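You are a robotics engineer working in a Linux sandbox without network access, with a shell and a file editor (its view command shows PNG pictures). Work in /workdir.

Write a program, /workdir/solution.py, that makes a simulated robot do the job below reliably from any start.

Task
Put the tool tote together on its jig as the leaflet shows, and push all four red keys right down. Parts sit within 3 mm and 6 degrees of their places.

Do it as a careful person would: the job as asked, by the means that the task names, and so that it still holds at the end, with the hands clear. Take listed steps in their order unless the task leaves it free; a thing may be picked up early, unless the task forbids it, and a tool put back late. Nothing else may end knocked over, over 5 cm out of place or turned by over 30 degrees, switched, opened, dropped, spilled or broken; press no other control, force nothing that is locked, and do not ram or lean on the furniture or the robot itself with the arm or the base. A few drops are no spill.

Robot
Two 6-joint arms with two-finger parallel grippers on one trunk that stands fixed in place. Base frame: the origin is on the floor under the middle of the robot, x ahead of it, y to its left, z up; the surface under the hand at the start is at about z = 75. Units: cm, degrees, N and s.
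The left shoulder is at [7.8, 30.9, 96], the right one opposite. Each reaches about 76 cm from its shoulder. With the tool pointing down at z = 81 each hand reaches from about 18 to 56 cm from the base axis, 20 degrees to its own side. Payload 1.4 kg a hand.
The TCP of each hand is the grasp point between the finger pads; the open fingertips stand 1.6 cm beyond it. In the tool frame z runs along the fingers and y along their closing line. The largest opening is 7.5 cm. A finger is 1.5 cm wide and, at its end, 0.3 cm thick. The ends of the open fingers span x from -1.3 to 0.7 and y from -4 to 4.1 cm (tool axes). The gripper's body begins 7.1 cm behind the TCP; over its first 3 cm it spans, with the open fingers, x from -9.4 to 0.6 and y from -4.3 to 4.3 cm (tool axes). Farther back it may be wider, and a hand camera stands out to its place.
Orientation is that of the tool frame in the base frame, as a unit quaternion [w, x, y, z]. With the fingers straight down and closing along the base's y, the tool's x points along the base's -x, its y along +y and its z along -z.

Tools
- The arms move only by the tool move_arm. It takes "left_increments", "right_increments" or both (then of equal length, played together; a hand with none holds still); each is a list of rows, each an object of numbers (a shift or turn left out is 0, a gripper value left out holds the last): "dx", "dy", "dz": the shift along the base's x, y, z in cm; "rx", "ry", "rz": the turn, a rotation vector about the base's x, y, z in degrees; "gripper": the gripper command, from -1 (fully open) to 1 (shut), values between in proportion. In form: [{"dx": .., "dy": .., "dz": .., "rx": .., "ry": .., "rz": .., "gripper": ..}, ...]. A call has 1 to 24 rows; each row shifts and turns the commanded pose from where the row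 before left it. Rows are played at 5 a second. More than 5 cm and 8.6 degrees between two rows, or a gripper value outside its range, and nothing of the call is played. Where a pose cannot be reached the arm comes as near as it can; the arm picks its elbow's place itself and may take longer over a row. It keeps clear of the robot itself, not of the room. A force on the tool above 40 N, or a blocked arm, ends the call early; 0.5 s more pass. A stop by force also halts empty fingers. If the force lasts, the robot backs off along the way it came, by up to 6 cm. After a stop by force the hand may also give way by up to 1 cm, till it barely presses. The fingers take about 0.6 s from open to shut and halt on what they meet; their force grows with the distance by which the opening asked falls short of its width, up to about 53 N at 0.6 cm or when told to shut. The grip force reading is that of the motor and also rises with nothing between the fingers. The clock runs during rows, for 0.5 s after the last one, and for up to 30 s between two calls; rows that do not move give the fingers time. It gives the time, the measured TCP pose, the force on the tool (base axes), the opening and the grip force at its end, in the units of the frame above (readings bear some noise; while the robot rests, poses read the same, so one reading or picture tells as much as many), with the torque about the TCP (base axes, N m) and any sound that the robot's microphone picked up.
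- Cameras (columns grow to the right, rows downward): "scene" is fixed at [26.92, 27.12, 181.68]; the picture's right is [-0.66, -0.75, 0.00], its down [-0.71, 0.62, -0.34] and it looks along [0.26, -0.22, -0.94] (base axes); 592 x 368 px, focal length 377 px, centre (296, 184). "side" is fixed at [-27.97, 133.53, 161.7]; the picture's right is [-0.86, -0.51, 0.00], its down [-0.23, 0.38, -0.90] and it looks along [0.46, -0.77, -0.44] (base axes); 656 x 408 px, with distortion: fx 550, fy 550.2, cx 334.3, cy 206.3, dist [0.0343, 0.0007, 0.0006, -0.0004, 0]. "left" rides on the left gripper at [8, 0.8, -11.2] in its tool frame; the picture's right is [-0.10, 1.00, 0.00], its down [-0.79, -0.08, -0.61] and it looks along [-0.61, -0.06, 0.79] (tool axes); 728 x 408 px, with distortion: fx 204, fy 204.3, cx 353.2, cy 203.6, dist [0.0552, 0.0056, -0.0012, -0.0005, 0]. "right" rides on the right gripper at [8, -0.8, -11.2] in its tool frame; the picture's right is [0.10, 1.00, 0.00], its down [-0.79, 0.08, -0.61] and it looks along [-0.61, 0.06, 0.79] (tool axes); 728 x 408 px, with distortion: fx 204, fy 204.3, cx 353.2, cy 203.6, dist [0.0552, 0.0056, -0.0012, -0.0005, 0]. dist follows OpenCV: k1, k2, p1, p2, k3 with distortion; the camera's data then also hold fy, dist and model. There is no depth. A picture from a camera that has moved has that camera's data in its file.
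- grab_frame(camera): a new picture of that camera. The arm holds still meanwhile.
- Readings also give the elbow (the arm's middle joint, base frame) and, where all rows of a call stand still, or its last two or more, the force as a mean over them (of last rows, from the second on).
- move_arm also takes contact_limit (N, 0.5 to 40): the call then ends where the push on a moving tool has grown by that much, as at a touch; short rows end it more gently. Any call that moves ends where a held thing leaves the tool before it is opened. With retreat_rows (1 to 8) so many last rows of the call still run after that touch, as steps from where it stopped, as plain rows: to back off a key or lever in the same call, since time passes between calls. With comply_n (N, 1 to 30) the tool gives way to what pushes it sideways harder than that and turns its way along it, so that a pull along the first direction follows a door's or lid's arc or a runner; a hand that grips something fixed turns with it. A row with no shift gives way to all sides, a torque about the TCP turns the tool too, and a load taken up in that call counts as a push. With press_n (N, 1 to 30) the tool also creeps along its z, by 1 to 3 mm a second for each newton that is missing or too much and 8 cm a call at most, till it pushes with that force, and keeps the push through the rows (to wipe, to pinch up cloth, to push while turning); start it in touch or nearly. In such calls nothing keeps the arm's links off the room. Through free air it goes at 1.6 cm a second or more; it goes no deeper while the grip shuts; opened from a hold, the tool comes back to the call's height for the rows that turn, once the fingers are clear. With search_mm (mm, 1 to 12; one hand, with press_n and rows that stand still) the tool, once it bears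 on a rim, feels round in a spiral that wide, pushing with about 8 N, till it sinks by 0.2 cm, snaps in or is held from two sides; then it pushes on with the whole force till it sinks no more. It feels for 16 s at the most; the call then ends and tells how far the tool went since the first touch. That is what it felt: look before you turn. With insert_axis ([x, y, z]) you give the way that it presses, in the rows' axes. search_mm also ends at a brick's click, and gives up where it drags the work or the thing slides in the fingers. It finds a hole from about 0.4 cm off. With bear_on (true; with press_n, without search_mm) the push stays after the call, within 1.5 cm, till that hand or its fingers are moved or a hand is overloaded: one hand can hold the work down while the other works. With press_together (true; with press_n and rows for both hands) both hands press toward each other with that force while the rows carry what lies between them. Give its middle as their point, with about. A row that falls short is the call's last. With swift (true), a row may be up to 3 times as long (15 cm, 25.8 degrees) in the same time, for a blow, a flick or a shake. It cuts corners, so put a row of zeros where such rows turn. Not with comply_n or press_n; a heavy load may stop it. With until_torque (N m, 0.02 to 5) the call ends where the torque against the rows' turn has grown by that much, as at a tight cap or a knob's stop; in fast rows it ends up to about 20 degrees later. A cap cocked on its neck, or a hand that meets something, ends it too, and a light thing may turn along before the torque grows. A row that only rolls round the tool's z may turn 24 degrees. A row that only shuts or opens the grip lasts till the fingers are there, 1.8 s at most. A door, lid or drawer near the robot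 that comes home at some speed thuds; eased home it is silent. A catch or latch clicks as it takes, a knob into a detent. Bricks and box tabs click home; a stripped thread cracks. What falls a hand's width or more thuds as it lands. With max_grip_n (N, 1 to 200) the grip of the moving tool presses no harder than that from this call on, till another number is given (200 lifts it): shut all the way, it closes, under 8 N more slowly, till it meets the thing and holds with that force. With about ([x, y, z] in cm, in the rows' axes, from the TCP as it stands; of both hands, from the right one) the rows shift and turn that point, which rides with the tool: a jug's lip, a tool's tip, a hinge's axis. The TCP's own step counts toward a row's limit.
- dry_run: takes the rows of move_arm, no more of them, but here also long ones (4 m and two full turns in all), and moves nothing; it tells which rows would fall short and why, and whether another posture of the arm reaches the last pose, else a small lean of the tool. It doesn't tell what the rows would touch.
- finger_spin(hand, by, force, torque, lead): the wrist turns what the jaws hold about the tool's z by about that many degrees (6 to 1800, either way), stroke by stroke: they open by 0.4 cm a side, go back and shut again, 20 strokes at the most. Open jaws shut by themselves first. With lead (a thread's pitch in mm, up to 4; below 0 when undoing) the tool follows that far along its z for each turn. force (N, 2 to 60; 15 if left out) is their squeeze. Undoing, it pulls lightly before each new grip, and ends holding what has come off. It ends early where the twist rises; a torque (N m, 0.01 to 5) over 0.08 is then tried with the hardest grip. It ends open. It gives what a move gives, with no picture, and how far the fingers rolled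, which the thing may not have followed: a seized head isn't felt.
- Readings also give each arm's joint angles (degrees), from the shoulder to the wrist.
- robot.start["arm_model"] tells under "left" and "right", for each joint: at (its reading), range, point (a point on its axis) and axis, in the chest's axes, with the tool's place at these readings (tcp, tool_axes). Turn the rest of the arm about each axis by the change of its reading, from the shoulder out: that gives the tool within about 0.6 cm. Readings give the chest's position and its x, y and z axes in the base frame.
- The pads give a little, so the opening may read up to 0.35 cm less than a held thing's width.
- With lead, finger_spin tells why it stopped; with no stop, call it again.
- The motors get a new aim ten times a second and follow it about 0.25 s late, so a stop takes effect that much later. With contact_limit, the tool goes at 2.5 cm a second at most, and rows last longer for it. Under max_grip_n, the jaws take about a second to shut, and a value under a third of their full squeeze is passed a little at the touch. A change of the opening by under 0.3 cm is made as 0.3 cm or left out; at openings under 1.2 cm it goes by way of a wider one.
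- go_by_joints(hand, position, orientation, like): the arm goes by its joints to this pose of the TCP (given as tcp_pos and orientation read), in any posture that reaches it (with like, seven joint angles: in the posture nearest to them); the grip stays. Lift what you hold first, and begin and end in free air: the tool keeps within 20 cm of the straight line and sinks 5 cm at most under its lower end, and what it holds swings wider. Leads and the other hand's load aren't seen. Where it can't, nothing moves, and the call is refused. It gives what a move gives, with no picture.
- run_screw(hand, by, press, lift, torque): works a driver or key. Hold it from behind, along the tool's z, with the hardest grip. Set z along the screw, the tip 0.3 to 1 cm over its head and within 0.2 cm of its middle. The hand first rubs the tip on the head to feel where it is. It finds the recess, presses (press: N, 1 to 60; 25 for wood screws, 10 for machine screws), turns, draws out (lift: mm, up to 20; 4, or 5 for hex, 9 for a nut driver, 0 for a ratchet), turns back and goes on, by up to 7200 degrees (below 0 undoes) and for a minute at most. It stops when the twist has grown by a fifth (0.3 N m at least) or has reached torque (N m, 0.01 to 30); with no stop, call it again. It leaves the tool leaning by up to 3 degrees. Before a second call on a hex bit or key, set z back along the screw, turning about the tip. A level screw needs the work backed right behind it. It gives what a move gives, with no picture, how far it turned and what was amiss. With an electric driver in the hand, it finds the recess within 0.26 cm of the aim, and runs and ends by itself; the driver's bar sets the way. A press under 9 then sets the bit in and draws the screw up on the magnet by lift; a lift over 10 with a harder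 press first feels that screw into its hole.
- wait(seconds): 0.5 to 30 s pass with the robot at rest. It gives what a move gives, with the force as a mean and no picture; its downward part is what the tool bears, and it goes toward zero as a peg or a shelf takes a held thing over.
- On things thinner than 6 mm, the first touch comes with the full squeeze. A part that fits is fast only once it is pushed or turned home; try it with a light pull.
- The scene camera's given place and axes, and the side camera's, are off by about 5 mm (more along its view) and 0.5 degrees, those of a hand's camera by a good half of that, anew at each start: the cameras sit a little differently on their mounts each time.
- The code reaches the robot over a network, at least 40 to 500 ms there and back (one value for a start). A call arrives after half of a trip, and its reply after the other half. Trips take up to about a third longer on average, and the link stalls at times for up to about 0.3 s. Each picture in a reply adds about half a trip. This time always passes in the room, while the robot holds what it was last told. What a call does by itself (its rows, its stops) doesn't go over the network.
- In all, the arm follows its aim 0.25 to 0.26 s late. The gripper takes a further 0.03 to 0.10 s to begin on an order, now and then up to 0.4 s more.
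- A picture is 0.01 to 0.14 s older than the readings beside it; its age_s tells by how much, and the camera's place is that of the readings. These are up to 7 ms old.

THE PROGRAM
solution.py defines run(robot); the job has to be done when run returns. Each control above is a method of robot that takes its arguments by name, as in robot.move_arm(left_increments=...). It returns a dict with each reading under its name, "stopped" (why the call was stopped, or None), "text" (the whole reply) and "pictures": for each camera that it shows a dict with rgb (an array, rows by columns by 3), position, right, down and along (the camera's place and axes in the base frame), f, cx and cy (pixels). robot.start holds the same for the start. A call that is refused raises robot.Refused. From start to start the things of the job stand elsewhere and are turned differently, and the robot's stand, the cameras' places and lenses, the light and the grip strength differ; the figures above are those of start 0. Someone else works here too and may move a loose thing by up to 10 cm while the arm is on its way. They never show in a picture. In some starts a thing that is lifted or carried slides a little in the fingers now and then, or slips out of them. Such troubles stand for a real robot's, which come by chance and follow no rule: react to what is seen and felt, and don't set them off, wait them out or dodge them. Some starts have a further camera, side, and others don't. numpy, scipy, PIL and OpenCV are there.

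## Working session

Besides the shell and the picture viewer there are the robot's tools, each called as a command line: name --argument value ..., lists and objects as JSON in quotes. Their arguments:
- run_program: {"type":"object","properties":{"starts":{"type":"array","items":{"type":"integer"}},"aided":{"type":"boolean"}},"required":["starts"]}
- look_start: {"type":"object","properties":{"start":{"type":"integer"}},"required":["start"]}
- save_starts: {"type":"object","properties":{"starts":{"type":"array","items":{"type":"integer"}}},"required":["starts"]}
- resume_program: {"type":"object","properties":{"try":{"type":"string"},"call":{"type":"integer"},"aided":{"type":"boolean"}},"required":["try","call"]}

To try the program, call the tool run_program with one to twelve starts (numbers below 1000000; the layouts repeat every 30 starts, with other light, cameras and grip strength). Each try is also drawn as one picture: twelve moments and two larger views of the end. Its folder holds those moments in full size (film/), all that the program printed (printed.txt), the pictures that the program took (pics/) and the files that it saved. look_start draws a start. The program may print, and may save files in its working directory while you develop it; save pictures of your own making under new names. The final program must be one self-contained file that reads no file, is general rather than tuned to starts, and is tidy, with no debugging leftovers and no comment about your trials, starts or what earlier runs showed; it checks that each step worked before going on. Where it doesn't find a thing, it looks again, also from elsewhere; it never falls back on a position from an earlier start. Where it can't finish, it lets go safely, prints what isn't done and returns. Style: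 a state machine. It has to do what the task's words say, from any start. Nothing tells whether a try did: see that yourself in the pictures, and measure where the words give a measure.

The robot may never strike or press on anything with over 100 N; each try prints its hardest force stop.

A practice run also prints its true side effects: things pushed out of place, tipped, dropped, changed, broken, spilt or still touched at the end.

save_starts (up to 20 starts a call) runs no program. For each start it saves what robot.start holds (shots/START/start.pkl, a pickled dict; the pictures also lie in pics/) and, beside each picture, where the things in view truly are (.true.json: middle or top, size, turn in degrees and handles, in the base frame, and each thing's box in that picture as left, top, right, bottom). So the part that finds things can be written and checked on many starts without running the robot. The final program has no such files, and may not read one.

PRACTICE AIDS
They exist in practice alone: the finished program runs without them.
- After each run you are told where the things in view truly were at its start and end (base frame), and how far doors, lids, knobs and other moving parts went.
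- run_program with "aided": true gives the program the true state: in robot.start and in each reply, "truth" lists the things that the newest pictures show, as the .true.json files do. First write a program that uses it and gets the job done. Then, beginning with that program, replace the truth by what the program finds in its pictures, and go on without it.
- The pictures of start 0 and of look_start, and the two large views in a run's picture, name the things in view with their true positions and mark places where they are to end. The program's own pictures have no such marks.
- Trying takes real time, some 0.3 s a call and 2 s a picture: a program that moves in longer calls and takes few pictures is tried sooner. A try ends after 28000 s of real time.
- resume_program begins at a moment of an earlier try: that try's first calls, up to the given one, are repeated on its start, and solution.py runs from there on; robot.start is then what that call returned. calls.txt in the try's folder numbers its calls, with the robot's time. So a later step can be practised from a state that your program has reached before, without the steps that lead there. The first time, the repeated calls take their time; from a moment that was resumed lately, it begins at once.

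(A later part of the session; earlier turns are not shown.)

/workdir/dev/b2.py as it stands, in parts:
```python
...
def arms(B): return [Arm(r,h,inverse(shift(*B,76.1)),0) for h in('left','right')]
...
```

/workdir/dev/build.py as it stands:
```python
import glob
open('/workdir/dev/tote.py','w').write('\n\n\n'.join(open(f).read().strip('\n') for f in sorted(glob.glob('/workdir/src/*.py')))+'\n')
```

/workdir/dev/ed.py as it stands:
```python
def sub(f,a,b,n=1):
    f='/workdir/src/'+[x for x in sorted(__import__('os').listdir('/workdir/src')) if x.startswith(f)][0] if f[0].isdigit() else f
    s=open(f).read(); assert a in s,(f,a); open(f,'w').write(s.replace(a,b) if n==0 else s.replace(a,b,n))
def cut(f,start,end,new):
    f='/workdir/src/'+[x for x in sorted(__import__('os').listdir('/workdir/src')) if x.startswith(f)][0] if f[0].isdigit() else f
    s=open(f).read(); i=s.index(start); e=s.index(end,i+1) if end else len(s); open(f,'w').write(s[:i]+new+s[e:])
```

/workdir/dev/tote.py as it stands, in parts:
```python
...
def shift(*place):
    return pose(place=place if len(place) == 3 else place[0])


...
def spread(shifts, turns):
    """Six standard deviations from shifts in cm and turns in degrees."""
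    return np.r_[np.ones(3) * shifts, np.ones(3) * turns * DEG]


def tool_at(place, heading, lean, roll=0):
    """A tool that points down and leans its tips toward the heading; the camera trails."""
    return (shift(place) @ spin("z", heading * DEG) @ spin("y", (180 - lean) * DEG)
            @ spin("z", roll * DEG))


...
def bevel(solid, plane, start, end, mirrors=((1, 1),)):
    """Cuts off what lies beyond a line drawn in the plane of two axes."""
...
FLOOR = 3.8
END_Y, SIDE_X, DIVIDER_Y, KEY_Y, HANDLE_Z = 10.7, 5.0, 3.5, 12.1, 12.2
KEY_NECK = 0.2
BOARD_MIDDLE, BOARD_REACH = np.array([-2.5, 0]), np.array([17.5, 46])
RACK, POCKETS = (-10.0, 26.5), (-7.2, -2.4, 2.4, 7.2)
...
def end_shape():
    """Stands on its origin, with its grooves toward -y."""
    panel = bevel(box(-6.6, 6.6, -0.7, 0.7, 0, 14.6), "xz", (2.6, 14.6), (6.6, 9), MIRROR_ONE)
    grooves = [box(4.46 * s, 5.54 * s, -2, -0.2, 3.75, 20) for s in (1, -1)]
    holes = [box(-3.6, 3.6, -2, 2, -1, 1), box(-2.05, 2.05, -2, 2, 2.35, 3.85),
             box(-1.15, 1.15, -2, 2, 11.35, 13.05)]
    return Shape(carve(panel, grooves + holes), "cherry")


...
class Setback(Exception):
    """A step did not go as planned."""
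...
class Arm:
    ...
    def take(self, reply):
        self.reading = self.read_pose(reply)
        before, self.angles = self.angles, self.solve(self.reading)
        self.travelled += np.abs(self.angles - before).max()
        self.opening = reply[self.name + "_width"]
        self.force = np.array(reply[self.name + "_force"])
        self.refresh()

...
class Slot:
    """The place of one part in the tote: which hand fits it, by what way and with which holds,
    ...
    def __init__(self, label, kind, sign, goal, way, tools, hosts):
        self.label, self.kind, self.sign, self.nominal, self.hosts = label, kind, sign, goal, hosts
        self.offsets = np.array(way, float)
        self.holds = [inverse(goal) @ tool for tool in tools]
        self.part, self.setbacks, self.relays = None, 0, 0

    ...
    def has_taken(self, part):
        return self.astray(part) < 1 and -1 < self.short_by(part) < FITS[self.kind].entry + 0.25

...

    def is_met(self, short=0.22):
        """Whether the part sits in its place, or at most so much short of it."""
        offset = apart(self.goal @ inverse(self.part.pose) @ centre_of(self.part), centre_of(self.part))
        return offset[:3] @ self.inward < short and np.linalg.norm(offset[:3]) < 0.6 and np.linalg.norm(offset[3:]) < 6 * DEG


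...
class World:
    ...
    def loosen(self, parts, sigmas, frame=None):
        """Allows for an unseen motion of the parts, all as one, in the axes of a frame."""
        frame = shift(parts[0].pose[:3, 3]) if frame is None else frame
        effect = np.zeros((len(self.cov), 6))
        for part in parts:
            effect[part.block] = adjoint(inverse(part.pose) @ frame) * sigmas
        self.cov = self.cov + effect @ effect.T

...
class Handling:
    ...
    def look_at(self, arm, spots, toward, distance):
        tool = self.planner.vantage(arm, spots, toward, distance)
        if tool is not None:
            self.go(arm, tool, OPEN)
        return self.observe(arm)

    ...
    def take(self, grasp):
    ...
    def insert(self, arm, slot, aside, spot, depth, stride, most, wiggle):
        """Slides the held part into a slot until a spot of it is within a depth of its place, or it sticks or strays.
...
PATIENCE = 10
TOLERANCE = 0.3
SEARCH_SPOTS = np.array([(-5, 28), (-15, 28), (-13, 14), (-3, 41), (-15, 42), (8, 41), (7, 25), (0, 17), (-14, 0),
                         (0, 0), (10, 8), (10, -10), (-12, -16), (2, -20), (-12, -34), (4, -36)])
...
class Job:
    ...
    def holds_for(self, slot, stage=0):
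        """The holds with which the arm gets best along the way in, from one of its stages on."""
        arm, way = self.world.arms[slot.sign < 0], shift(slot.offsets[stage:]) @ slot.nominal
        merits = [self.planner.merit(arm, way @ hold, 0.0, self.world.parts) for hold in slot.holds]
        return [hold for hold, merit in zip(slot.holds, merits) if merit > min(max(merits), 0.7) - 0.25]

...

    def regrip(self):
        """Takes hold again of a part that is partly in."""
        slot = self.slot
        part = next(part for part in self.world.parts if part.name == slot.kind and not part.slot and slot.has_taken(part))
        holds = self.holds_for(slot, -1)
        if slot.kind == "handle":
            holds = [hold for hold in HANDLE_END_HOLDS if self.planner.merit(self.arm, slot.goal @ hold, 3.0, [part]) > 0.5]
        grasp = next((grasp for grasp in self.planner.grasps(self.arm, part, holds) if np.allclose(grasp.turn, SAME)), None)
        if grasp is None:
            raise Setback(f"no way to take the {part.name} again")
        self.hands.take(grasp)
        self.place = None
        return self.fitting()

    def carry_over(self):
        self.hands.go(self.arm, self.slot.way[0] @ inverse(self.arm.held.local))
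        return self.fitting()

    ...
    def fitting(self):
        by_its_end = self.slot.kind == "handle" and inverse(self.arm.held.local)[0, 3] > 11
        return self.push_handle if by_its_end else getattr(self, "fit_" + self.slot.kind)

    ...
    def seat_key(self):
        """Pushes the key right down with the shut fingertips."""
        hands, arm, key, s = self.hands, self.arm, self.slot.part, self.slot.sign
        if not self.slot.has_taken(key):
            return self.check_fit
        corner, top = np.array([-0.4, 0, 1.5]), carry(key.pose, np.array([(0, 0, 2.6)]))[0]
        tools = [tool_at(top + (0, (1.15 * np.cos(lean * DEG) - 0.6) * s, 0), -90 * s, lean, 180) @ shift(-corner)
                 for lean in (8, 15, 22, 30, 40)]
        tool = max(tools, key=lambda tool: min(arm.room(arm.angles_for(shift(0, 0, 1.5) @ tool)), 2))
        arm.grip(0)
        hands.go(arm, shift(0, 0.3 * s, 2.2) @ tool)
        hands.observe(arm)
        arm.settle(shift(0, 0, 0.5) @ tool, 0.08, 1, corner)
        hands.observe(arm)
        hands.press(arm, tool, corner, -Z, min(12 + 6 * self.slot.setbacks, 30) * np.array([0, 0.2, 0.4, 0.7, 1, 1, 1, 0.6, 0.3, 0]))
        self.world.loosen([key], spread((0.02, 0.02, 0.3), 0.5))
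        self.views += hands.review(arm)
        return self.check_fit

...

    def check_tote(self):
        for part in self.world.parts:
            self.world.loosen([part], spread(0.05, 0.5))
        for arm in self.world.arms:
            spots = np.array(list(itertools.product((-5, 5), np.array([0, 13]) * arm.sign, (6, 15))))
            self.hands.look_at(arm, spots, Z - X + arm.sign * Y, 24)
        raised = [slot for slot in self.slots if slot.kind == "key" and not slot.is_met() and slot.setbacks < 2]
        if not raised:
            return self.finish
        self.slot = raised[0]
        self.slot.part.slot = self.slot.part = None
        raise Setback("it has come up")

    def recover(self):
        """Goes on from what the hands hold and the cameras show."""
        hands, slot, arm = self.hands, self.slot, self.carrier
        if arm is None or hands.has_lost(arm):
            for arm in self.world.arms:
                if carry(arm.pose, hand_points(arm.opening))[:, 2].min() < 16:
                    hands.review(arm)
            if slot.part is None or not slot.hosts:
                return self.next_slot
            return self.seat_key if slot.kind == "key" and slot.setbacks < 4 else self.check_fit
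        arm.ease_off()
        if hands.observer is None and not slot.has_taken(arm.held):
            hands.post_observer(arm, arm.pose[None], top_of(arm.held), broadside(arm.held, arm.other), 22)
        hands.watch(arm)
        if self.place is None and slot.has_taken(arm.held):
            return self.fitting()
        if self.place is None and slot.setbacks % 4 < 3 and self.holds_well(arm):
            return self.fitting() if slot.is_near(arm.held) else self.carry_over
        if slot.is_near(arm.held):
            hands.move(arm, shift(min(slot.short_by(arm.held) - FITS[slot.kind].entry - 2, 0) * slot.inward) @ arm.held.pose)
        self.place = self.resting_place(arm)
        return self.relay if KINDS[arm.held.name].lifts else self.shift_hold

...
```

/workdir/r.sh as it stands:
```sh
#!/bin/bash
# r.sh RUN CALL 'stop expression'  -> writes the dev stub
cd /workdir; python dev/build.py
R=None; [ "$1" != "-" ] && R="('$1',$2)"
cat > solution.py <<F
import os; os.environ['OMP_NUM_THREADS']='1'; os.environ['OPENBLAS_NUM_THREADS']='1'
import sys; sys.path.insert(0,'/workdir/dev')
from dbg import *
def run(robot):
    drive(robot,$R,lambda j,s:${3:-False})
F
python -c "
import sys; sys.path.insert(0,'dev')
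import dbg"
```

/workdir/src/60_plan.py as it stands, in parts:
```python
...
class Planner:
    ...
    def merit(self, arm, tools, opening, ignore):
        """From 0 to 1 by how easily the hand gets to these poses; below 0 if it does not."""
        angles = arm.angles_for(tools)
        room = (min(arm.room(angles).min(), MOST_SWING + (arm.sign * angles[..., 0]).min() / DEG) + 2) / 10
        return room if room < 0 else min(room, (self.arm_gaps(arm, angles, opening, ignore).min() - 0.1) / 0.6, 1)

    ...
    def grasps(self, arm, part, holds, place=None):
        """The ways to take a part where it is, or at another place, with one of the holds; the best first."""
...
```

```bash
cd /workdir && cp -r src src_bak12 && cat > /tmp/e1.py <<'E'
import sys; sys.path.insert(0,'/workdir/dev')
from ed import *
sub('20',"END_Y, SIDE_X, DIVIDER_Y, KEY_Y, HANDLE_Z = 10.7, 5.0, 3.5, 12.1, 12.2\n","END_Y, SIDE_X, DIVIDER_Y, KEY_Y, HANDLE_Z = 10.7, 5.0, 3.5, 12.1, 12.2\nEND_HEIGHT = 14.6\n")
sub('20','panel = bevel(box(-6.6, 6.6, -0.7, 0.7, 0, 14.6), "xz", (2.6, 14.6), (6.6, 9), MIRROR_ONE)','panel = bevel(box(-6.6, 6.6, -0.7, 0.7, 0, END_HEIGHT), "xz", (2.6, END_HEIGHT), (6.6, 9), MIRROR_ONE)')
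sub('45',"self.part, self.setbacks, self.relays = None, 0, 0","self.part, self.setbacks, self.relays, self.retouches = None, 0, 0, 0")
sub('45','''    def is_met(self, short=0.22):''','''    def drift(self):
        """How far the part has moved, along with its hosts, from its place on the jig."""
        return np.linalg.norm((self.part.pose - self.nominal)[:2, 3])

    def is_met(self, short=0.22):''')
cut('80','    def regrip(self):','    def carry_over','''    def grasp_in_place(self, slot, part):
        """A way to take a part that is in its slot, if there is one."""
        arm, holds = self.world.arms[slot.sign < 0], self.holds_for(slot, -1)
        if slot.kind == "handle":
            holds = [hold for hold in HANDLE_END_HOLDS if self.planner.merit(arm, slot.goal @ hold, 3.0, [part]) > 0.5]
        return next((grasp for grasp in self.planner.grasps(arm, part, holds) if np.allclose(grasp.turn, SAME)), None)

    def regrip(self):
        """Takes hold again of a part that is partly in."""
        slot = self.slot
        part = next(part for part in self.world.parts if part.name == slot.kind and not part.slot and slot.has_taken(part))
        grasp = self.grasp_in_place(slot, part)
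        if grasp is None:
            raise Setback(f"no way to take the {part.name} again")
        self.hands.take(grasp)
        self.place = None
        return self.fitting()

''')
sub('80','''        """Pushes the key right down with the shut fingertips."""''','''        """Pushes the key right down with the shut fingertips; beside an end they stay far enough out to clear it."""''')
sub('80','''        tools = [tool_at(top + (0, (1.15 * np.cos(lean * DEG) - 0.6) * s, 0), -90 * s, lean, 180) @ shift(-corner)
                 for lean in (8, 15, 22, 30, 40)]
''','''        leans = np.array([8, 15, 22, 30, 40])
        outward = 1.15 * np.cos(leans * DEG) - 0.6 if top[2] < END_HEIGHT else np.zeros(len(leans))
        tools = [tool_at(top + out * s * Y, -90 * s, lean, 180) @ shift(-corner) for lean, out in zip(leans, outward)]
''')
cut('80','    def check_tote(self):','    def recover','''    def check_tote(self):
        """Measures the whole tote anew, allowing that it has slid on the jig and that its ends lean.

        A key that has come up, or has drifted with the tote, is taken in hand again."""
        world = self.world
        world.loosen(world.parts, spread((0.06, 0.15, 0), (0, 0, 0.5)), SAME)
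        world.loosen([slot.part for slot in self.slots[-3:]], spread((0.02, 0.15, 0), 0))
        for slot in self.slots:
            world.loosen([slot.part], spread((0.03, 0.1, 0.05), 0.5))
            if slot.kind == "end":
                world.loosen([slot.part], spread((0, 0.05, 0), (1, 0, 0)), shift(0, slot.sign * END_Y, 3))
        for arm in world.arms:
            spots = np.array(list(itertools.product((-5, 5), np.array([0, 13]) * arm.sign, (6, 15))))
            self.hands.look_at(arm, spots, Z - X + arm.sign * Y, 24)
        keys = [slot for slot in self.slots if slot.kind == "key" and slot.retouches < 2]
        for slot in sorted(keys, key=Slot.drift, reverse=True):
            if (slot.drift() > MOST_DRIFT or not slot.is_met()) and self.grasp_in_place(slot, slot.part):
                self.slot, slot.setbacks, slot.retouches = slot, 0, slot.retouches + 1
                slot.part.slot = slot.part = None
                return self.next_slot
        return self.finish

''')
sub('80','TOLERANCE = 0.3\n','TOLERANCE, MOST_DRIFT = 0.3, 0.24\n')
E
python /tmp/e1.py && sed -n 140,289p src/60_plan.py
```

```text
        tools = (shift(eyes - cameras[:, None, :3, 3]) @ tools[:, None]).reshape(-1, 4, 4)
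        eyes, angles = eyes.reshape(-1, 3), arm.angles_for(tools)
        costs = np.arccos(np.clip(-lines @ toward / np.linalg.norm(toward), -1, 1)) + 0.6 * (scales - sights[:, 2])
        costs = costs.ravel() + 4 * (1 - self.shown(arm, spots, tools, 25).mean(1))
        costs += 0.08 * np.linalg.norm(angles - arm.angles, axis=1)
        order = np.argsort(costs)
        order = order[(arm.room(angles[order]) > 3) & (angles[order, 2] > LEAST_BEND + EASY_MARGIN[2])]
        more = self.in_the_way(arm, busy) if len(busy) else []
        solids = [body.solid for body in world.bodies] + (world.arm_solids(other) if len(busy) else [])
        for batch in np.array_split(order, len(order) // 150 + 1):
            batch = batch[world.gaps(carry(tools[batch], hand_points(OPEN)[::11]), more=[*more, self.backdrop]).min(1) > 2.5]
            if not len(batch):
                continue
            sight = (spots - eyes[batch, None]).reshape(-1, 3)
            far = np.linalg.norm(sight, axis=1)
            hidden = cast(solids, np.repeat(eyes[batch], len(spots), 0), sight / far[:, None])[0] < far - 0.3
            hidden = hidden.reshape(len(batch), -1).mean(1)
            for k in np.argsort(costs[batch] + 3 * hidden)[:25]:
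                if hidden[k] < 0.6 and self.arm_gaps(arm, angles[batch[k]], OPEN, more=more) > 2.2:
                    if not len(busy) or self.arms_pass(arm, angles[batch[k]], busy):
                        return tools[batch[k]]
        return None

    def arms_pass(self, arm, angles, busy):
        """Whether the robot lets an arm take a posture, with room to spare, and the other one its poses."""
        other = arm.other
        postures = np.vstack([other.angles, other.angles_for(busy)])
        forearms = [np.linspace(*np.moveaxis(which.joint_lines(at)[0][..., 2:4, :], -2, 0), 8).reshape(-1, 3)
                    for which, at in ((arm, angles), (other, postures))]
        if cKDTree(forearms[0]).query(forearms[1])[0].min() < 20:
            return False
        own = arm.rows(np.linspace(arm.angles, angles + (3 * DEG * -arm.sign, 0, 0, 0, 0, 0), 8), (99, 180))
        theirs = other.rows(postures, (99, 180))
        reply = arm.robot.dry_run(**{arm.name + "_increments": own + [{}] * len(theirs),
                                     other.name + "_increments": [{}] * len(own) + theirs})
        return "other arm" not in reply["text"]

    def approach(self, part, hold):
        """How far the hand must back off from a hold to be clear of the part."""
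        distances = np.arange(2, 9, 0.5)
        tips = carry(inverse(part.pose) @ backed_off(part.pose @ hold, distances), hand_points(0.0)[:40])
        clear = part.shape.distance(tips.reshape(-1, 3)).reshape(len(distances), -1).min(1) > 0.9
        return distances[np.argmax(clear)]

    def merit(self, arm, tools, opening, ignore):
        """From 0 to 1 by how easily the hand gets to these poses; below 0 if it does not."""
        angles = arm.angles_for(tools)
        room = (min(arm.room(angles).min(), MOST_SWING + (arm.sign * angles[..., 0]).min() / DEG) + 2) / 10
        return room if room < 0 else min(room, (self.arm_gaps(arm, angles, opening, ignore).min() - 0.1) / 0.6, 1)

    def least_depth(self, arm, slot):
        """How far short of its place a held part must stop for the arm to keep off the other parts."""
        depths = np.arange(0, 2.1, 0.25)
        tools = shift(np.outer(-depths, slot.inward)) @ slot.goal @ inverse(arm.held.local)
        return depths[np.sum(self.arm_gaps(arm, arm.angles_for(tools[:-1]), arm.opening) < -0.1)]

    def blame(self, tool):
        """What speaks against a grasp for closing along the same line, or pointing the same way, as failed ones."""
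        near = [other for other in self.failed if np.linalg.norm((tool - other)[:3, 3]) < 2]
        return sum((np.abs((tool * other)[:3, 1:3].sum(0)) > 0.94) @ (0.25, 0.1) for other in near)

    def grasps(self, arm, part, holds, place=None):
        """The ways to take a part where it is, or at another place, with one of the holds; the best first."""
        found = []
        for (rank, hold), turn in itertools.product(enumerate(holds), KINDS[part.name].turns):
            tool = (part.pose if place is None else place) @ turn @ hold
            if tool[2, 2] > -0.4 or abs(tool[2, 1]) > 0.6 or arm.room(arm.angles_for(tool)) < -2:
                continue
            for slack, loss in ((2.2, 0), (1.4, 0.1), (0.8, 0.3)):
                opening = round(gripped_width(part, hold) + slack, 1)
                if not 0 < opening <= OPEN or part.shape.distance(carry(hold, hand_points(opening))).min() < 0.18:
                    break
                merit = self.merit(arm, backed_off(tool, np.linspace(0, self.approach(part, hold), 4)), opening, [part])
                if merit > 0:
                    loss += self.blame(tool) + 0.2 * rank / len(holds)
                    found.append(Grasp(merit - loss, arm, part, turn, hold, opening))
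                if merit > 0.85:
                    break
            if sum(grasp.merit > 0.85 for grasp in found) > 7:
                break
        return sorted(found, key=lambda grasp: -grasp.merit)

    def free_places(self, part, sign):
        """Poses on free stretches of the board, the handiest for the arm on that side first."""
        rest = KINDS[part.name].rests[0]
        if part.name == "key":
            spots = [(x, y + 3 * sign) for x in (-13, -16.5) for y in (0, -5, 5, -10, 10)]
            headings = [-90 - sign * angle for angle in (20, -5, 50, 90, -45, 135, -90, 180)]
        elif part.name == "handle":
            spots, headings = [(-2, 41), (-4, 39), (-1, 43), (-14.5, 8), (-17, 8), (-15, 0)], (0, 90, 70, 110)
        else:
            spots = itertools.product((-12, -6, 0, 6), sign * np.arange(-9, 43, 3))
            spots = sorted((spot for spot in spots if spot[0] < -10 or abs(spot[1]) > 19),
                           key=lambda spot: np.linalg.norm(spot - part.pose[:2, 3]))
            rest, headings = SAME, sorted((0, 180, 90, -90), key=lambda angle: -spin("z", angle * DEG)[:3, 0] @ part.pose[:3, 0])
        for heading, spot in itertools.product(headings, spots):
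            place = shift(*spot, 0) @ spin("z", heading * DEG) @ rest
            points = carry(place, part.shape.outline)
            if (np.abs(points[:, :2] - BOARD_MIDDLE) < BOARD_REACH).all() and \
                    self.world.gaps(points, [part, self.world.fixed[0]]).min() > (2.5 if part.name == "key" else 1.0):
                yield place

    def handy_places(self, part, arm, holds):
        """The free places at which the arm could take a part with one of the holds."""
        return list(itertools.islice((place for place in self.free_places(part, arm.sign) if any(
            grasp.merit > 0.6 for grasp in self.grasps(arm, part, holds, place))), 16))

    def setting_down(self, arm, part, hold, place, tilts, height=0.0):
        """The pose in which a hand can leave a part at a place, tilted about its length if it is to roll over."""
        opening = (arm.width if arm.held else gripped_width(part, hold)) + 0.8
        for turn, tilt in itertools.product(KINDS[part.name].turns, tilts):
            goal = place @ turn @ spin("z" if part.name == "key" else "x", tilt * DEG)
            goal = shift(0, 0, height - carry(goal, part.shape.points)[:, 2].min()) @ goal
            tools = backed_off(goal @ hold, np.array([0, 2, 4]))
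            if tools[0, 2, 2] < -0.4 and self.merit(arm, tools, opening, [part]) > 0.4:
                return goal
        return None

    def relay(self, part, arm, holds):
        """A grasp on a part, and where to set it down so that the arm can then take it with one of the holds;
        failing that, so that it lies in the open and better turned."""
        lifts = [grasp for mover in self.world.arms for grasp in self.grasps(mover, part, KINDS[part.name].lifts or holds)]
        if not lifts:
            return None
        handy, places = self.handy_places(part, arm, holds), list(self.free_places(part, arm.sign))
        tilts = (40, -40, 48, -48) if abs(part.pose[2, gripped_axis(holds[0])]) > 0.7 else (0,)
        plans = []
        for choice, loss in ((handy, 0), (places, 0.4)):
            for grasp in sorted(lifts, key=lambda grasp: -grasp.merit):
                if plans and grasp.merit - loss < plans[-1][0].merit:
                    break
                goals = (self.setting_down(grasp.arm, part, squared(grasp.hold), place, tilts) for place in choice)
                goal = next((goal for goal in goals if goal is not None), None)
                if goal is not None:
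                    plans.append((grasp._replace(merit=grasp.merit - loss), goal))
        return plans[-1] if plans else None

    def plan(self, parts, arm, holds):
        """The best grasps on the parts, each with None, or with the place to set the part down at first."""
        plans = [(grasp, None) for part in parts for grasp in self.grasps(arm, part, holds)[:1]]
        if not any(grasp.merit > 0.55 for grasp, _ in plans):
            plans += filter(None, (self.relay(part, arm, holds) for part in parts))
        return plans

    def obstacles(self, slot, shape):
        """The loose parts that lie where a part has to pass to get into its slot."""
        frames = np.concatenate([between(a, b, np.linspace(0, 1, 12)) for a, b in zip(slot.way, slot.way[1:])])
        swept = carry(frames, shape.outline).reshape(-1, 3)
        return [part for part in self.world.parts if part.known and not part.slot and not slot.has_taken(part)
                and part.shape.distance(carry(inverse(part.pose), swept)).min() < 0.7]
```

```bash
cd /workdir && ./r.sh 065_start87 796 && sync && cat solution.py
```

```text
import os; os.environ['OMP_NUM_THREADS']='1'; os.environ['OPENBLAS_NUM_THREADS']='1'
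import sys; sys.path.insert(0,'/workdir/dev')
from dbg import *
def run(robot):
    drive(robot,('065_start87',796),lambda j,s:False)
```

resume_program --try "065_start87" --call 796 --aided true

```text
start 87: the program ran to its end; ended at 1306 s after 63 calls; force stops 0; side effects: none; picture: runs/066_start87/film.png
truly, at the start (base frame, cm): tote end middle [56.5, -19.2, 83.4], turned -90.0 degrees; tote handle middle [50.5, 44.0, 76.9], turned 0.0 degrees; tote end middle [56.5, 25.2, 83.4], turned 90.0 degrees; tenon key middle [35.4, 39.4, 76.8], turned 59.0 degrees; tote side middle [51.5, -27.0, 78.6], turned 0.0 degrees; tenon key middle [36.7, 32.7, 76.8], turned -69.0 degrees; tote side middle [51.5, -33.0, 78.6], turned 180.0 degrees; tenon key middle [44.9, 28.1, 76.8], turned -116.0 degrees; tote divider middle [56.5, 32.0, 78.5], turned 0.0 degrees; tenon key middle [33.9, 26.0, 76.8], turned -83.0 degrees; tote divider middle [56.5, 37.5, 78.5], turned 0.0 degrees; tote bottom middle [51.5, 3.0, 78.7], turned -90.0 degrees; tool tote jig board middle [49.0, 3.0, 77.2], turned -90.0 degrees
truly, at the end (base frame, cm): tote end middle [51.5, -7.6, 83.4], turned -90.0 degrees; tote handle middle [51.5, 3.2, 88.3], turned -90.0 degrees; tote end middle [51.5, 13.9, 83.4], turned 90.0 degrees; tenon key middle [51.5, 15.3, 88.9], turned -90.0 degrees; tote side middle [46.5, 3.2, 82.4], turned 90.0 degrees; tenon key middle [51.6, 15.3, 79.7], turned -90.0 degrees; tote side middle [56.5, 3.2, 82.4], turned -90.0 degrees; tenon key middle [51.5, -9.0, 88.9], turned 90.0 degrees; tote divider middle [51.5, -0.3, 82.3], turned 0.0 degrees; tenon key middle [51.5, -9.1, 79.7], turned 90.0 degrees; tote divider middle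 [51.5, 6.7, 82.3], turned 0.0 degrees
The tote is together, with all four keys down.
```

```bash
cd /workdir && cut -c1-200 runs/066_start87/log.txt
```

```text
[796] == check_tote right key of the handle t=0 (0.04 0.17 0.06 | 0.0 0.0 -0.2) true(0.0 -11.7 12.8 y90 t0) est-true(0.04 -0.23 0.06)
[798]  travel r (-28.55 -54.45 27.37) miss (-0.26 -0.14 0.39 | -0.2 -0.0 0.0) room 7
[800]  travel l (-5.36 20.86 20.52) miss (-0.25 -0.14 -0.32 | 0.2 0.7 -0.1) room 36
[801] look left fit 0.88 0.7s bottom:0.90 end:0.81 end:0.91 side:0.73 divider:0.86 divider:0.71 handle:0.93 key:0.72 key:0.57 key:0.64
[803]  travel l (-27.87 46.59 27.03) miss (0.13 -0.06 0.10 | 0.1 -0.3 0.1) room 6
[805]  travel r (-5.38 -20.73 20.61) miss (-0.07 0.24 -0.16 | -0.0 0.7 -0.1) room 28
[806] look right fit 0.88 0.7s bottom:0.94 end:0.91 end:0.75 side:0.63 divider:0.65 divider:0.65 handle:0.85 key:0.78 key:0.60 key:0.65
[806] == next_slot left key of the handle t=1215
[806] == fetch left key of the handle t=1215
[806] == regrip left key of the handle t=1215
[808]  travel r (-28.49 -54.60 27.42) miss (-0.10 -0.35 0.19 | -0.5 0.0 -0.1) room 6
[810]  travel l (0.08 14.64 17.71) miss (-0.21 0.08 -0.14 | -0.0 0.0 0.0) room 18
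[811] look left fit 0.92 0.6s bottom:0.97 end:0.85 end:0.85 side:0.78 side:0.95 divider:0.82 divider:0.79 handle:0.84 key:0.83
[811]  confirm key (0.08 12.51 12.79) true(0.0 12.6 12.8 y-90 t0) est-true(0.08 -0.09 -0.01)
[812]  slide l  to (0.07 14.59 17.73) miss (-0.01 -0.08 -0.06 | 0.0 -0.3 0.2) F [ 0.  1. -0.]
[813]  slide l  to (0.07 13.64 14.89) miss (0.11 -0.00 0.03 | 0.1 0.0 0.1) F [0. 0. 1.]
[814] look left fit 0.93 0.6s bottom:0.96 end:0.93 end:0.95 side:0.77 side:0.94 divider:0.74 divider:0.84 handle:0.89 key:0.96
[814]  confirm key (0.07 12.50 12.80) true(0.0 12.6 12.8 y-90 t0) est-true(0.07 -0.10 -0.00)
[815]  slide l  to (0.05 13.62 14.90) miss (-0.07 0.11 0.08 | 0.3 0.1 0.1) F [2. 0. 0.]
[816]  slide l  to (0.05 13.62 14.90) miss (0.05 -0.02 -0.02 | 0.1 -0.5 -0.0) F [ 4.  0. -0.]
[817]  grip l 0 -> 2.09
[817]  took left key merit 0.39 open 4.4 []
[817] == fit_key left key of the handle t=1232
[822]  travel r (-7.38 10.43 18.09) miss (-0.16 0.19 -0.93 | -0.3 0.3 0.3) room 26
[822]  observer (-20.19 5.83 20.55)
[823] look right fit 0.80 0.7s bottom:0.94 end:0.72 end:0.77 side:0.62 side:0.65 divider:0.65 divider:0.54 handle:0.79 key:0.19
[823]  recapture right key False 0.19 1
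[824] look left fit 0.89 0.6s bottom:0.67 end:0.89 end:0.97 side:0.87 side:0.98 divider:0.75 divider:0.78 handle:0.81 key:0.64
[824]  watch key at (-0.09 -0.01 0.03 | 0.3 0.1 0.4) inhand (0.03 0.00 -0.06 | -0.0 -0.4 -0.0) true(0.0 12.5 12.8 y-89 t1) est-true(-0.02 -0.03 0.01)
[825] look right fit 0.77 0.5s bottom:1.00 end:0.68 end:0.82 side:0.41 side:0.56 divider:0.63 divider:0.65 handle:0.73 key:0.19
[825]  recapture right key False 0.19 1
[826] look left fit 0.89 0.5s bottom:0.80 end:0.89 end:1.00 side:0.87 side:0.95 divider:0.75 divider:0.77 handle:0.76 key:0.53
[826]  watch key at (-0.08 0.01 0.04 | 0.5 0.1 0.4) inhand (0.04 -0.00 -0.06 | -0.0 -0.6 0.0) true(0.0 12.5 12.8 y-89 t1) est-true(-0.01 -0.04 0.02)
[827] look right fit 0.79 0.5s bottom:1.00 end:0.70 end:0.93 side:0.50 side:0.59 divider:0.73 divider:0.64 handle:0.73 key:0.18
[827]  recapture right key False 0.18 1
[828] look left fit 0.89 0.5s bottom:0.80 end:0.87 end:1.00 side:0.87 side:0.95 divider:0.76 divider:0.80 handle:0.77 key:0.57
[828]  watch key at (-0.07 0.03 0.05 | 0.8 0.0 0.4) inhand (0.05 -0.00 -0.08 | 0.0 -0.9 0.1) true(0.0 12.5 12.8 y-89 t1) est-true(-0.00 -0.03 0.04)
[829]  slide l  to (-0.00 13.20 14.85) miss (-0.03 0.00 -0.20 | -0.4 0.2 -0.0) F [4. 2. 0.]
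[830] look right fit 0.78 0.6s bottom:1.00 end:0.71 end:0.92 side:0.50 side:0.56 divider:0.64 divider:0.50 handle:0.53 key:0.00
[830]  recapture right key False 0.00 1
[831] look left fit 0.90 0.6s bottom:0.88 end:0.88 end:0.98 side:0.92 side:0.96 divider:0.76 divider:0.73 handle:0.73 key:0.54
[831]  watch key at (-0.03 -0.26 0.22 | 0.1 -0.1 0.0) inhand (-0.00 -0.00 -0.10 | 0.0 -0.6 0.1) true(0.0 12.2 13.0 y-90 t1) est-true(0.03 -0.02 0.00)
[831] == release left key of the handle t=1252
[832]  grip l 3.29 -> 3.28
[834] look left fit 0.91 0.6s bottom:0.59 end:0.75 end:0.93 side:0.86 side:0.93 divider:0.83 divider:0.77 handle:0.62 key:0.63
[835] look right fit 0.80 0.6s bottom:1.00 end:0.75 end:0.91 side:0.45 side:0.56 divider:0.63 divider:0.48 handle:0.64 key:0.33
[835]  recapture right key False 0.33 4
[835] == seat_key left key of the handle t=1258 (0.05 0.25 0.09 | 0.9 -0.1 0.1) true(0.0 12.3 12.8 y-90 t0) est-true(0.05 0.05 0.09)
[836]  grip l 0 -> 0.0
[839]  travel r (-28.49 -54.52 27.42) miss (-0.20 -0.16 0.24 | -0.7 -0.4 -0.2) room 6
[843]  travel l (0.05 12.43 19.23) miss (0.05 0.12 0.18 | -0.2 -0.3 0.2) room 4
[844] look left fit 0.92 0.5s end:0.91 side:0.92 side:0.83 divider:0.67 handle:0.74 key:0.79
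[845]  slide l  to (0.05 12.13 17.53) miss (-0.04 0.03 -0.01 | -0.1 0.0 0.1) F [ 6. -1.  2.]
[846] look left fit 0.94 0.4s end:0.94 side:0.92 side:0.90 divider:0.79 handle:0.84 key:0.57
[846]  recapture left key False 0.57 4
[847]  press [ 0.   2.4  4.8  8.4 12.  12.  12.   7.2  3.6  0. ] miss (-0.00 -0.04 -0.07 | 0.3 0.5 -0.3) F [ 3. -1.  1.] true(0.0 12.3 12.8 y-90 t0) est-true(0.06 0.05 0.07)
[849] look left fit 0.95 0.4s bottom:1.00 end:0.96 side:0.92 side:0.90 divider:0.65 handle:0.77 key:0.75
[849] == check_fit left key of the handle t=1285 (0.05 0.24 -0.15 | 1.0 -0.1 0.1) true(0.0 12.3 12.8 y-90 t0) est-true(0.05 0.04 -0.15)
[849] == next_slot left key of the handle t=1285 (0.05 0.24 -0.15 | 1.0 -0.1 0.1) true(0.0 12.3 12.8 y-90 t0) est-true(0.05 0.04 -0.15)
[849] == check_tote left key of the handle t=1285 (0.05 0.24 -0.15 | 1.0 -0.1 0.1) true(0.0 12.3 12.8 y-90 t0) est-true(0.05 0.04 -0.15)
[851]  travel l (-5.36 20.86 20.52) miss (0.12 -0.15 0.17 | -0.2 -0.0 -0.4) room 36
[852] look left fit 0.87 0.7s bottom:0.91 end:0.78 end:0.93 side:0.72 divider:0.85 divider:0.72 handle:0.88 key:0.73 key:0.45 key:0.62
[854]  travel l (-27.76 46.55 27.00) miss (-0.00 -0.01 0.16 | 0.0 -0.2 0.2) room 6
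[856]  travel r (-5.38 -20.73 20.61) miss (-0.29 0.27 -0.15 | -0.2 0.1 0.3) room 27
[857] look right fit 0.88 0.7s bottom:0.89 end:0.93 end:0.78 side:0.67 divider:0.64 divider:0.58 handle:0.94 key:0.74 key:0.57 key:0.55
[857] == finish left key of the handle t=1300 (0.03 0.20 -0.09 | 1.1 -0.1 0.1) true(0.0 12.3 12.8 y-90 t0) est-true(0.03 0.00 -0.09)
[857] ## The tote is together, with all four keys down.
[859]  travel r (-28.46 -54.60 27.39) miss (-0.10 -0.11 0.17 | -0.3 -0.2 -0.3) room 6
```

```bash
cd /workdir && grep -n "check_tote\|seat_key" runs/065_start83/log.txt | cut -c1-200; N=$(grep "== check_tote" runs/065_start83/log.txt | head -1 | sed 's/\[\([0-9]*\)\].*/\1/'); echo $N; ./r.sh 065_start83 $N "setattr(tote,'MOST_DRIFT',0.0)" && sync
```

```text
254:[235] == seat_key left key of the bottom t=396 (0.03 0.07 -0.01 | -0.4 0.1 -0.2) true(0.1 12.2 3.6 y-90 t0) est-true(-0.07 -0.03 -0.01)
396:[381] == seat_key right key of the bottom t=667 (-0.04 0.03 0.05 | 0.2 0.2 -0.1) true(0.0 -12.1 3.6 y90 t0) est-true(-0.04 0.03 0.05)
921:[862] == seat_key left key of the handle t=1407 (0.18 0.14 -0.05 | 0.2 -0.2 -0.1) true(0.1 12.3 12.8 y-90 t0) est-true(0.08 -0.06 -0.05)
1028:[962] == seat_key right key of the handle t=1568 (-0.02 0.11 -0.04 | 0.5 -0.1 -0.1) true(0.0 -12.0 12.8 y91 t0) est-true(-0.02 0.01 -0.04)
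1039:[976] == check_tote right key of the handle t=1592 (-0.03 0.12 -0.03 | 0.6 -0.1 -0.1) true(0.0 -12.0 12.8 y90 t0) est-true(-0.03 0.02 -0.03)
976
```

resume_program --try "065_start83" --call 976 --aided true

```text
start 83: the program ran to its end; ended at 2121 s after 339 calls; force stops 0; side effects: none; picture: runs/067_start83/film.png
truly, at the start (base frame, cm): tote end middle [51.5, -24.2, 83.4], turned -90.0 degrees; tote handle middle [45.5, 39.0, 76.9], turned 0.0 degrees; tote end middle [51.5, 20.2, 83.4], turned 90.0 degrees; tenon key middle [36.2, 34.9, 76.8], turned -1.0 degrees; tote side middle [46.5, -32.0, 78.6], turned 0.0 degrees; tenon key middle [26.9, 29.6, 76.8], turned 20.0 degrees; tote side middle [46.5, -38.0, 78.6], turned -180.0 degrees; tenon key middle [26.8, 20.0, 76.8], turned 178.0 degrees; tote divider middle [51.5, 27.0, 78.5], turned 0.0 degrees; tenon key middle [41.8, 19.8, 77.2], turned -92.0 degrees; tote divider middle [51.5, 32.5, 78.5], turned 0.0 degrees; tote bottom middle [46.5, -2.0, 78.7], turned -90.0 degrees; tool tote jig board middle [44.0, -2.0, 77.2], turned -90.0 degrees
truly, at the end (base frame, cm): tote end middle [46.4, -9.2, 84.5], turned -91.0 degrees; tote handle middle [46.6, 1.4, 88.8], turned -91.0 degrees; tote end middle [46.8, 12.1, 83.4], turned 89.0 degrees; tenon key middle [46.4, -10.7, 90.1], turned 89.0 degrees; tote side middle [41.6, 1.4, 83.0], turned 89.0 degrees; tenon key middle [46.3, -10.8, 80.9], turned 89.0 degrees; tote side middle [51.6, 1.2, 83.0], turned -91.0 degrees; tenon key middle [46.9, 13.6, 88.8], turned -91.0 degrees; tote divider middle [46.5, -2.1, 83.1], turned -1.0 degrees; tenon key middle [46.8, 13.5, 79.6], turned -91.0 degrees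; tote divider middle [46.6, 4.9, 82.7], turned -1.0 degrees
left key of the bottom, seat_key: something holds the left arm back
left key of the bottom, seat_key: something holds the left arm back
left key of the bottom, seat_key: something holds the left arm back
left key of the bottom, seat_key: something holds the left arm back
left key of the bottom, check_fit: the left key of the bottom is not in its place
left key of the bottom, fetch: the key is no longer where it was
left key of the bottom, fetch: no key is to be seen
left key of the bottom, fetch: no key is to be seen
left key of the bottom, fetch: the key is no longer where it was
left key of the bottom, fetch: the key is no longer where it was
left key of the bottom, fetch: no key is to be seen
Not done: left key of the bottom
```

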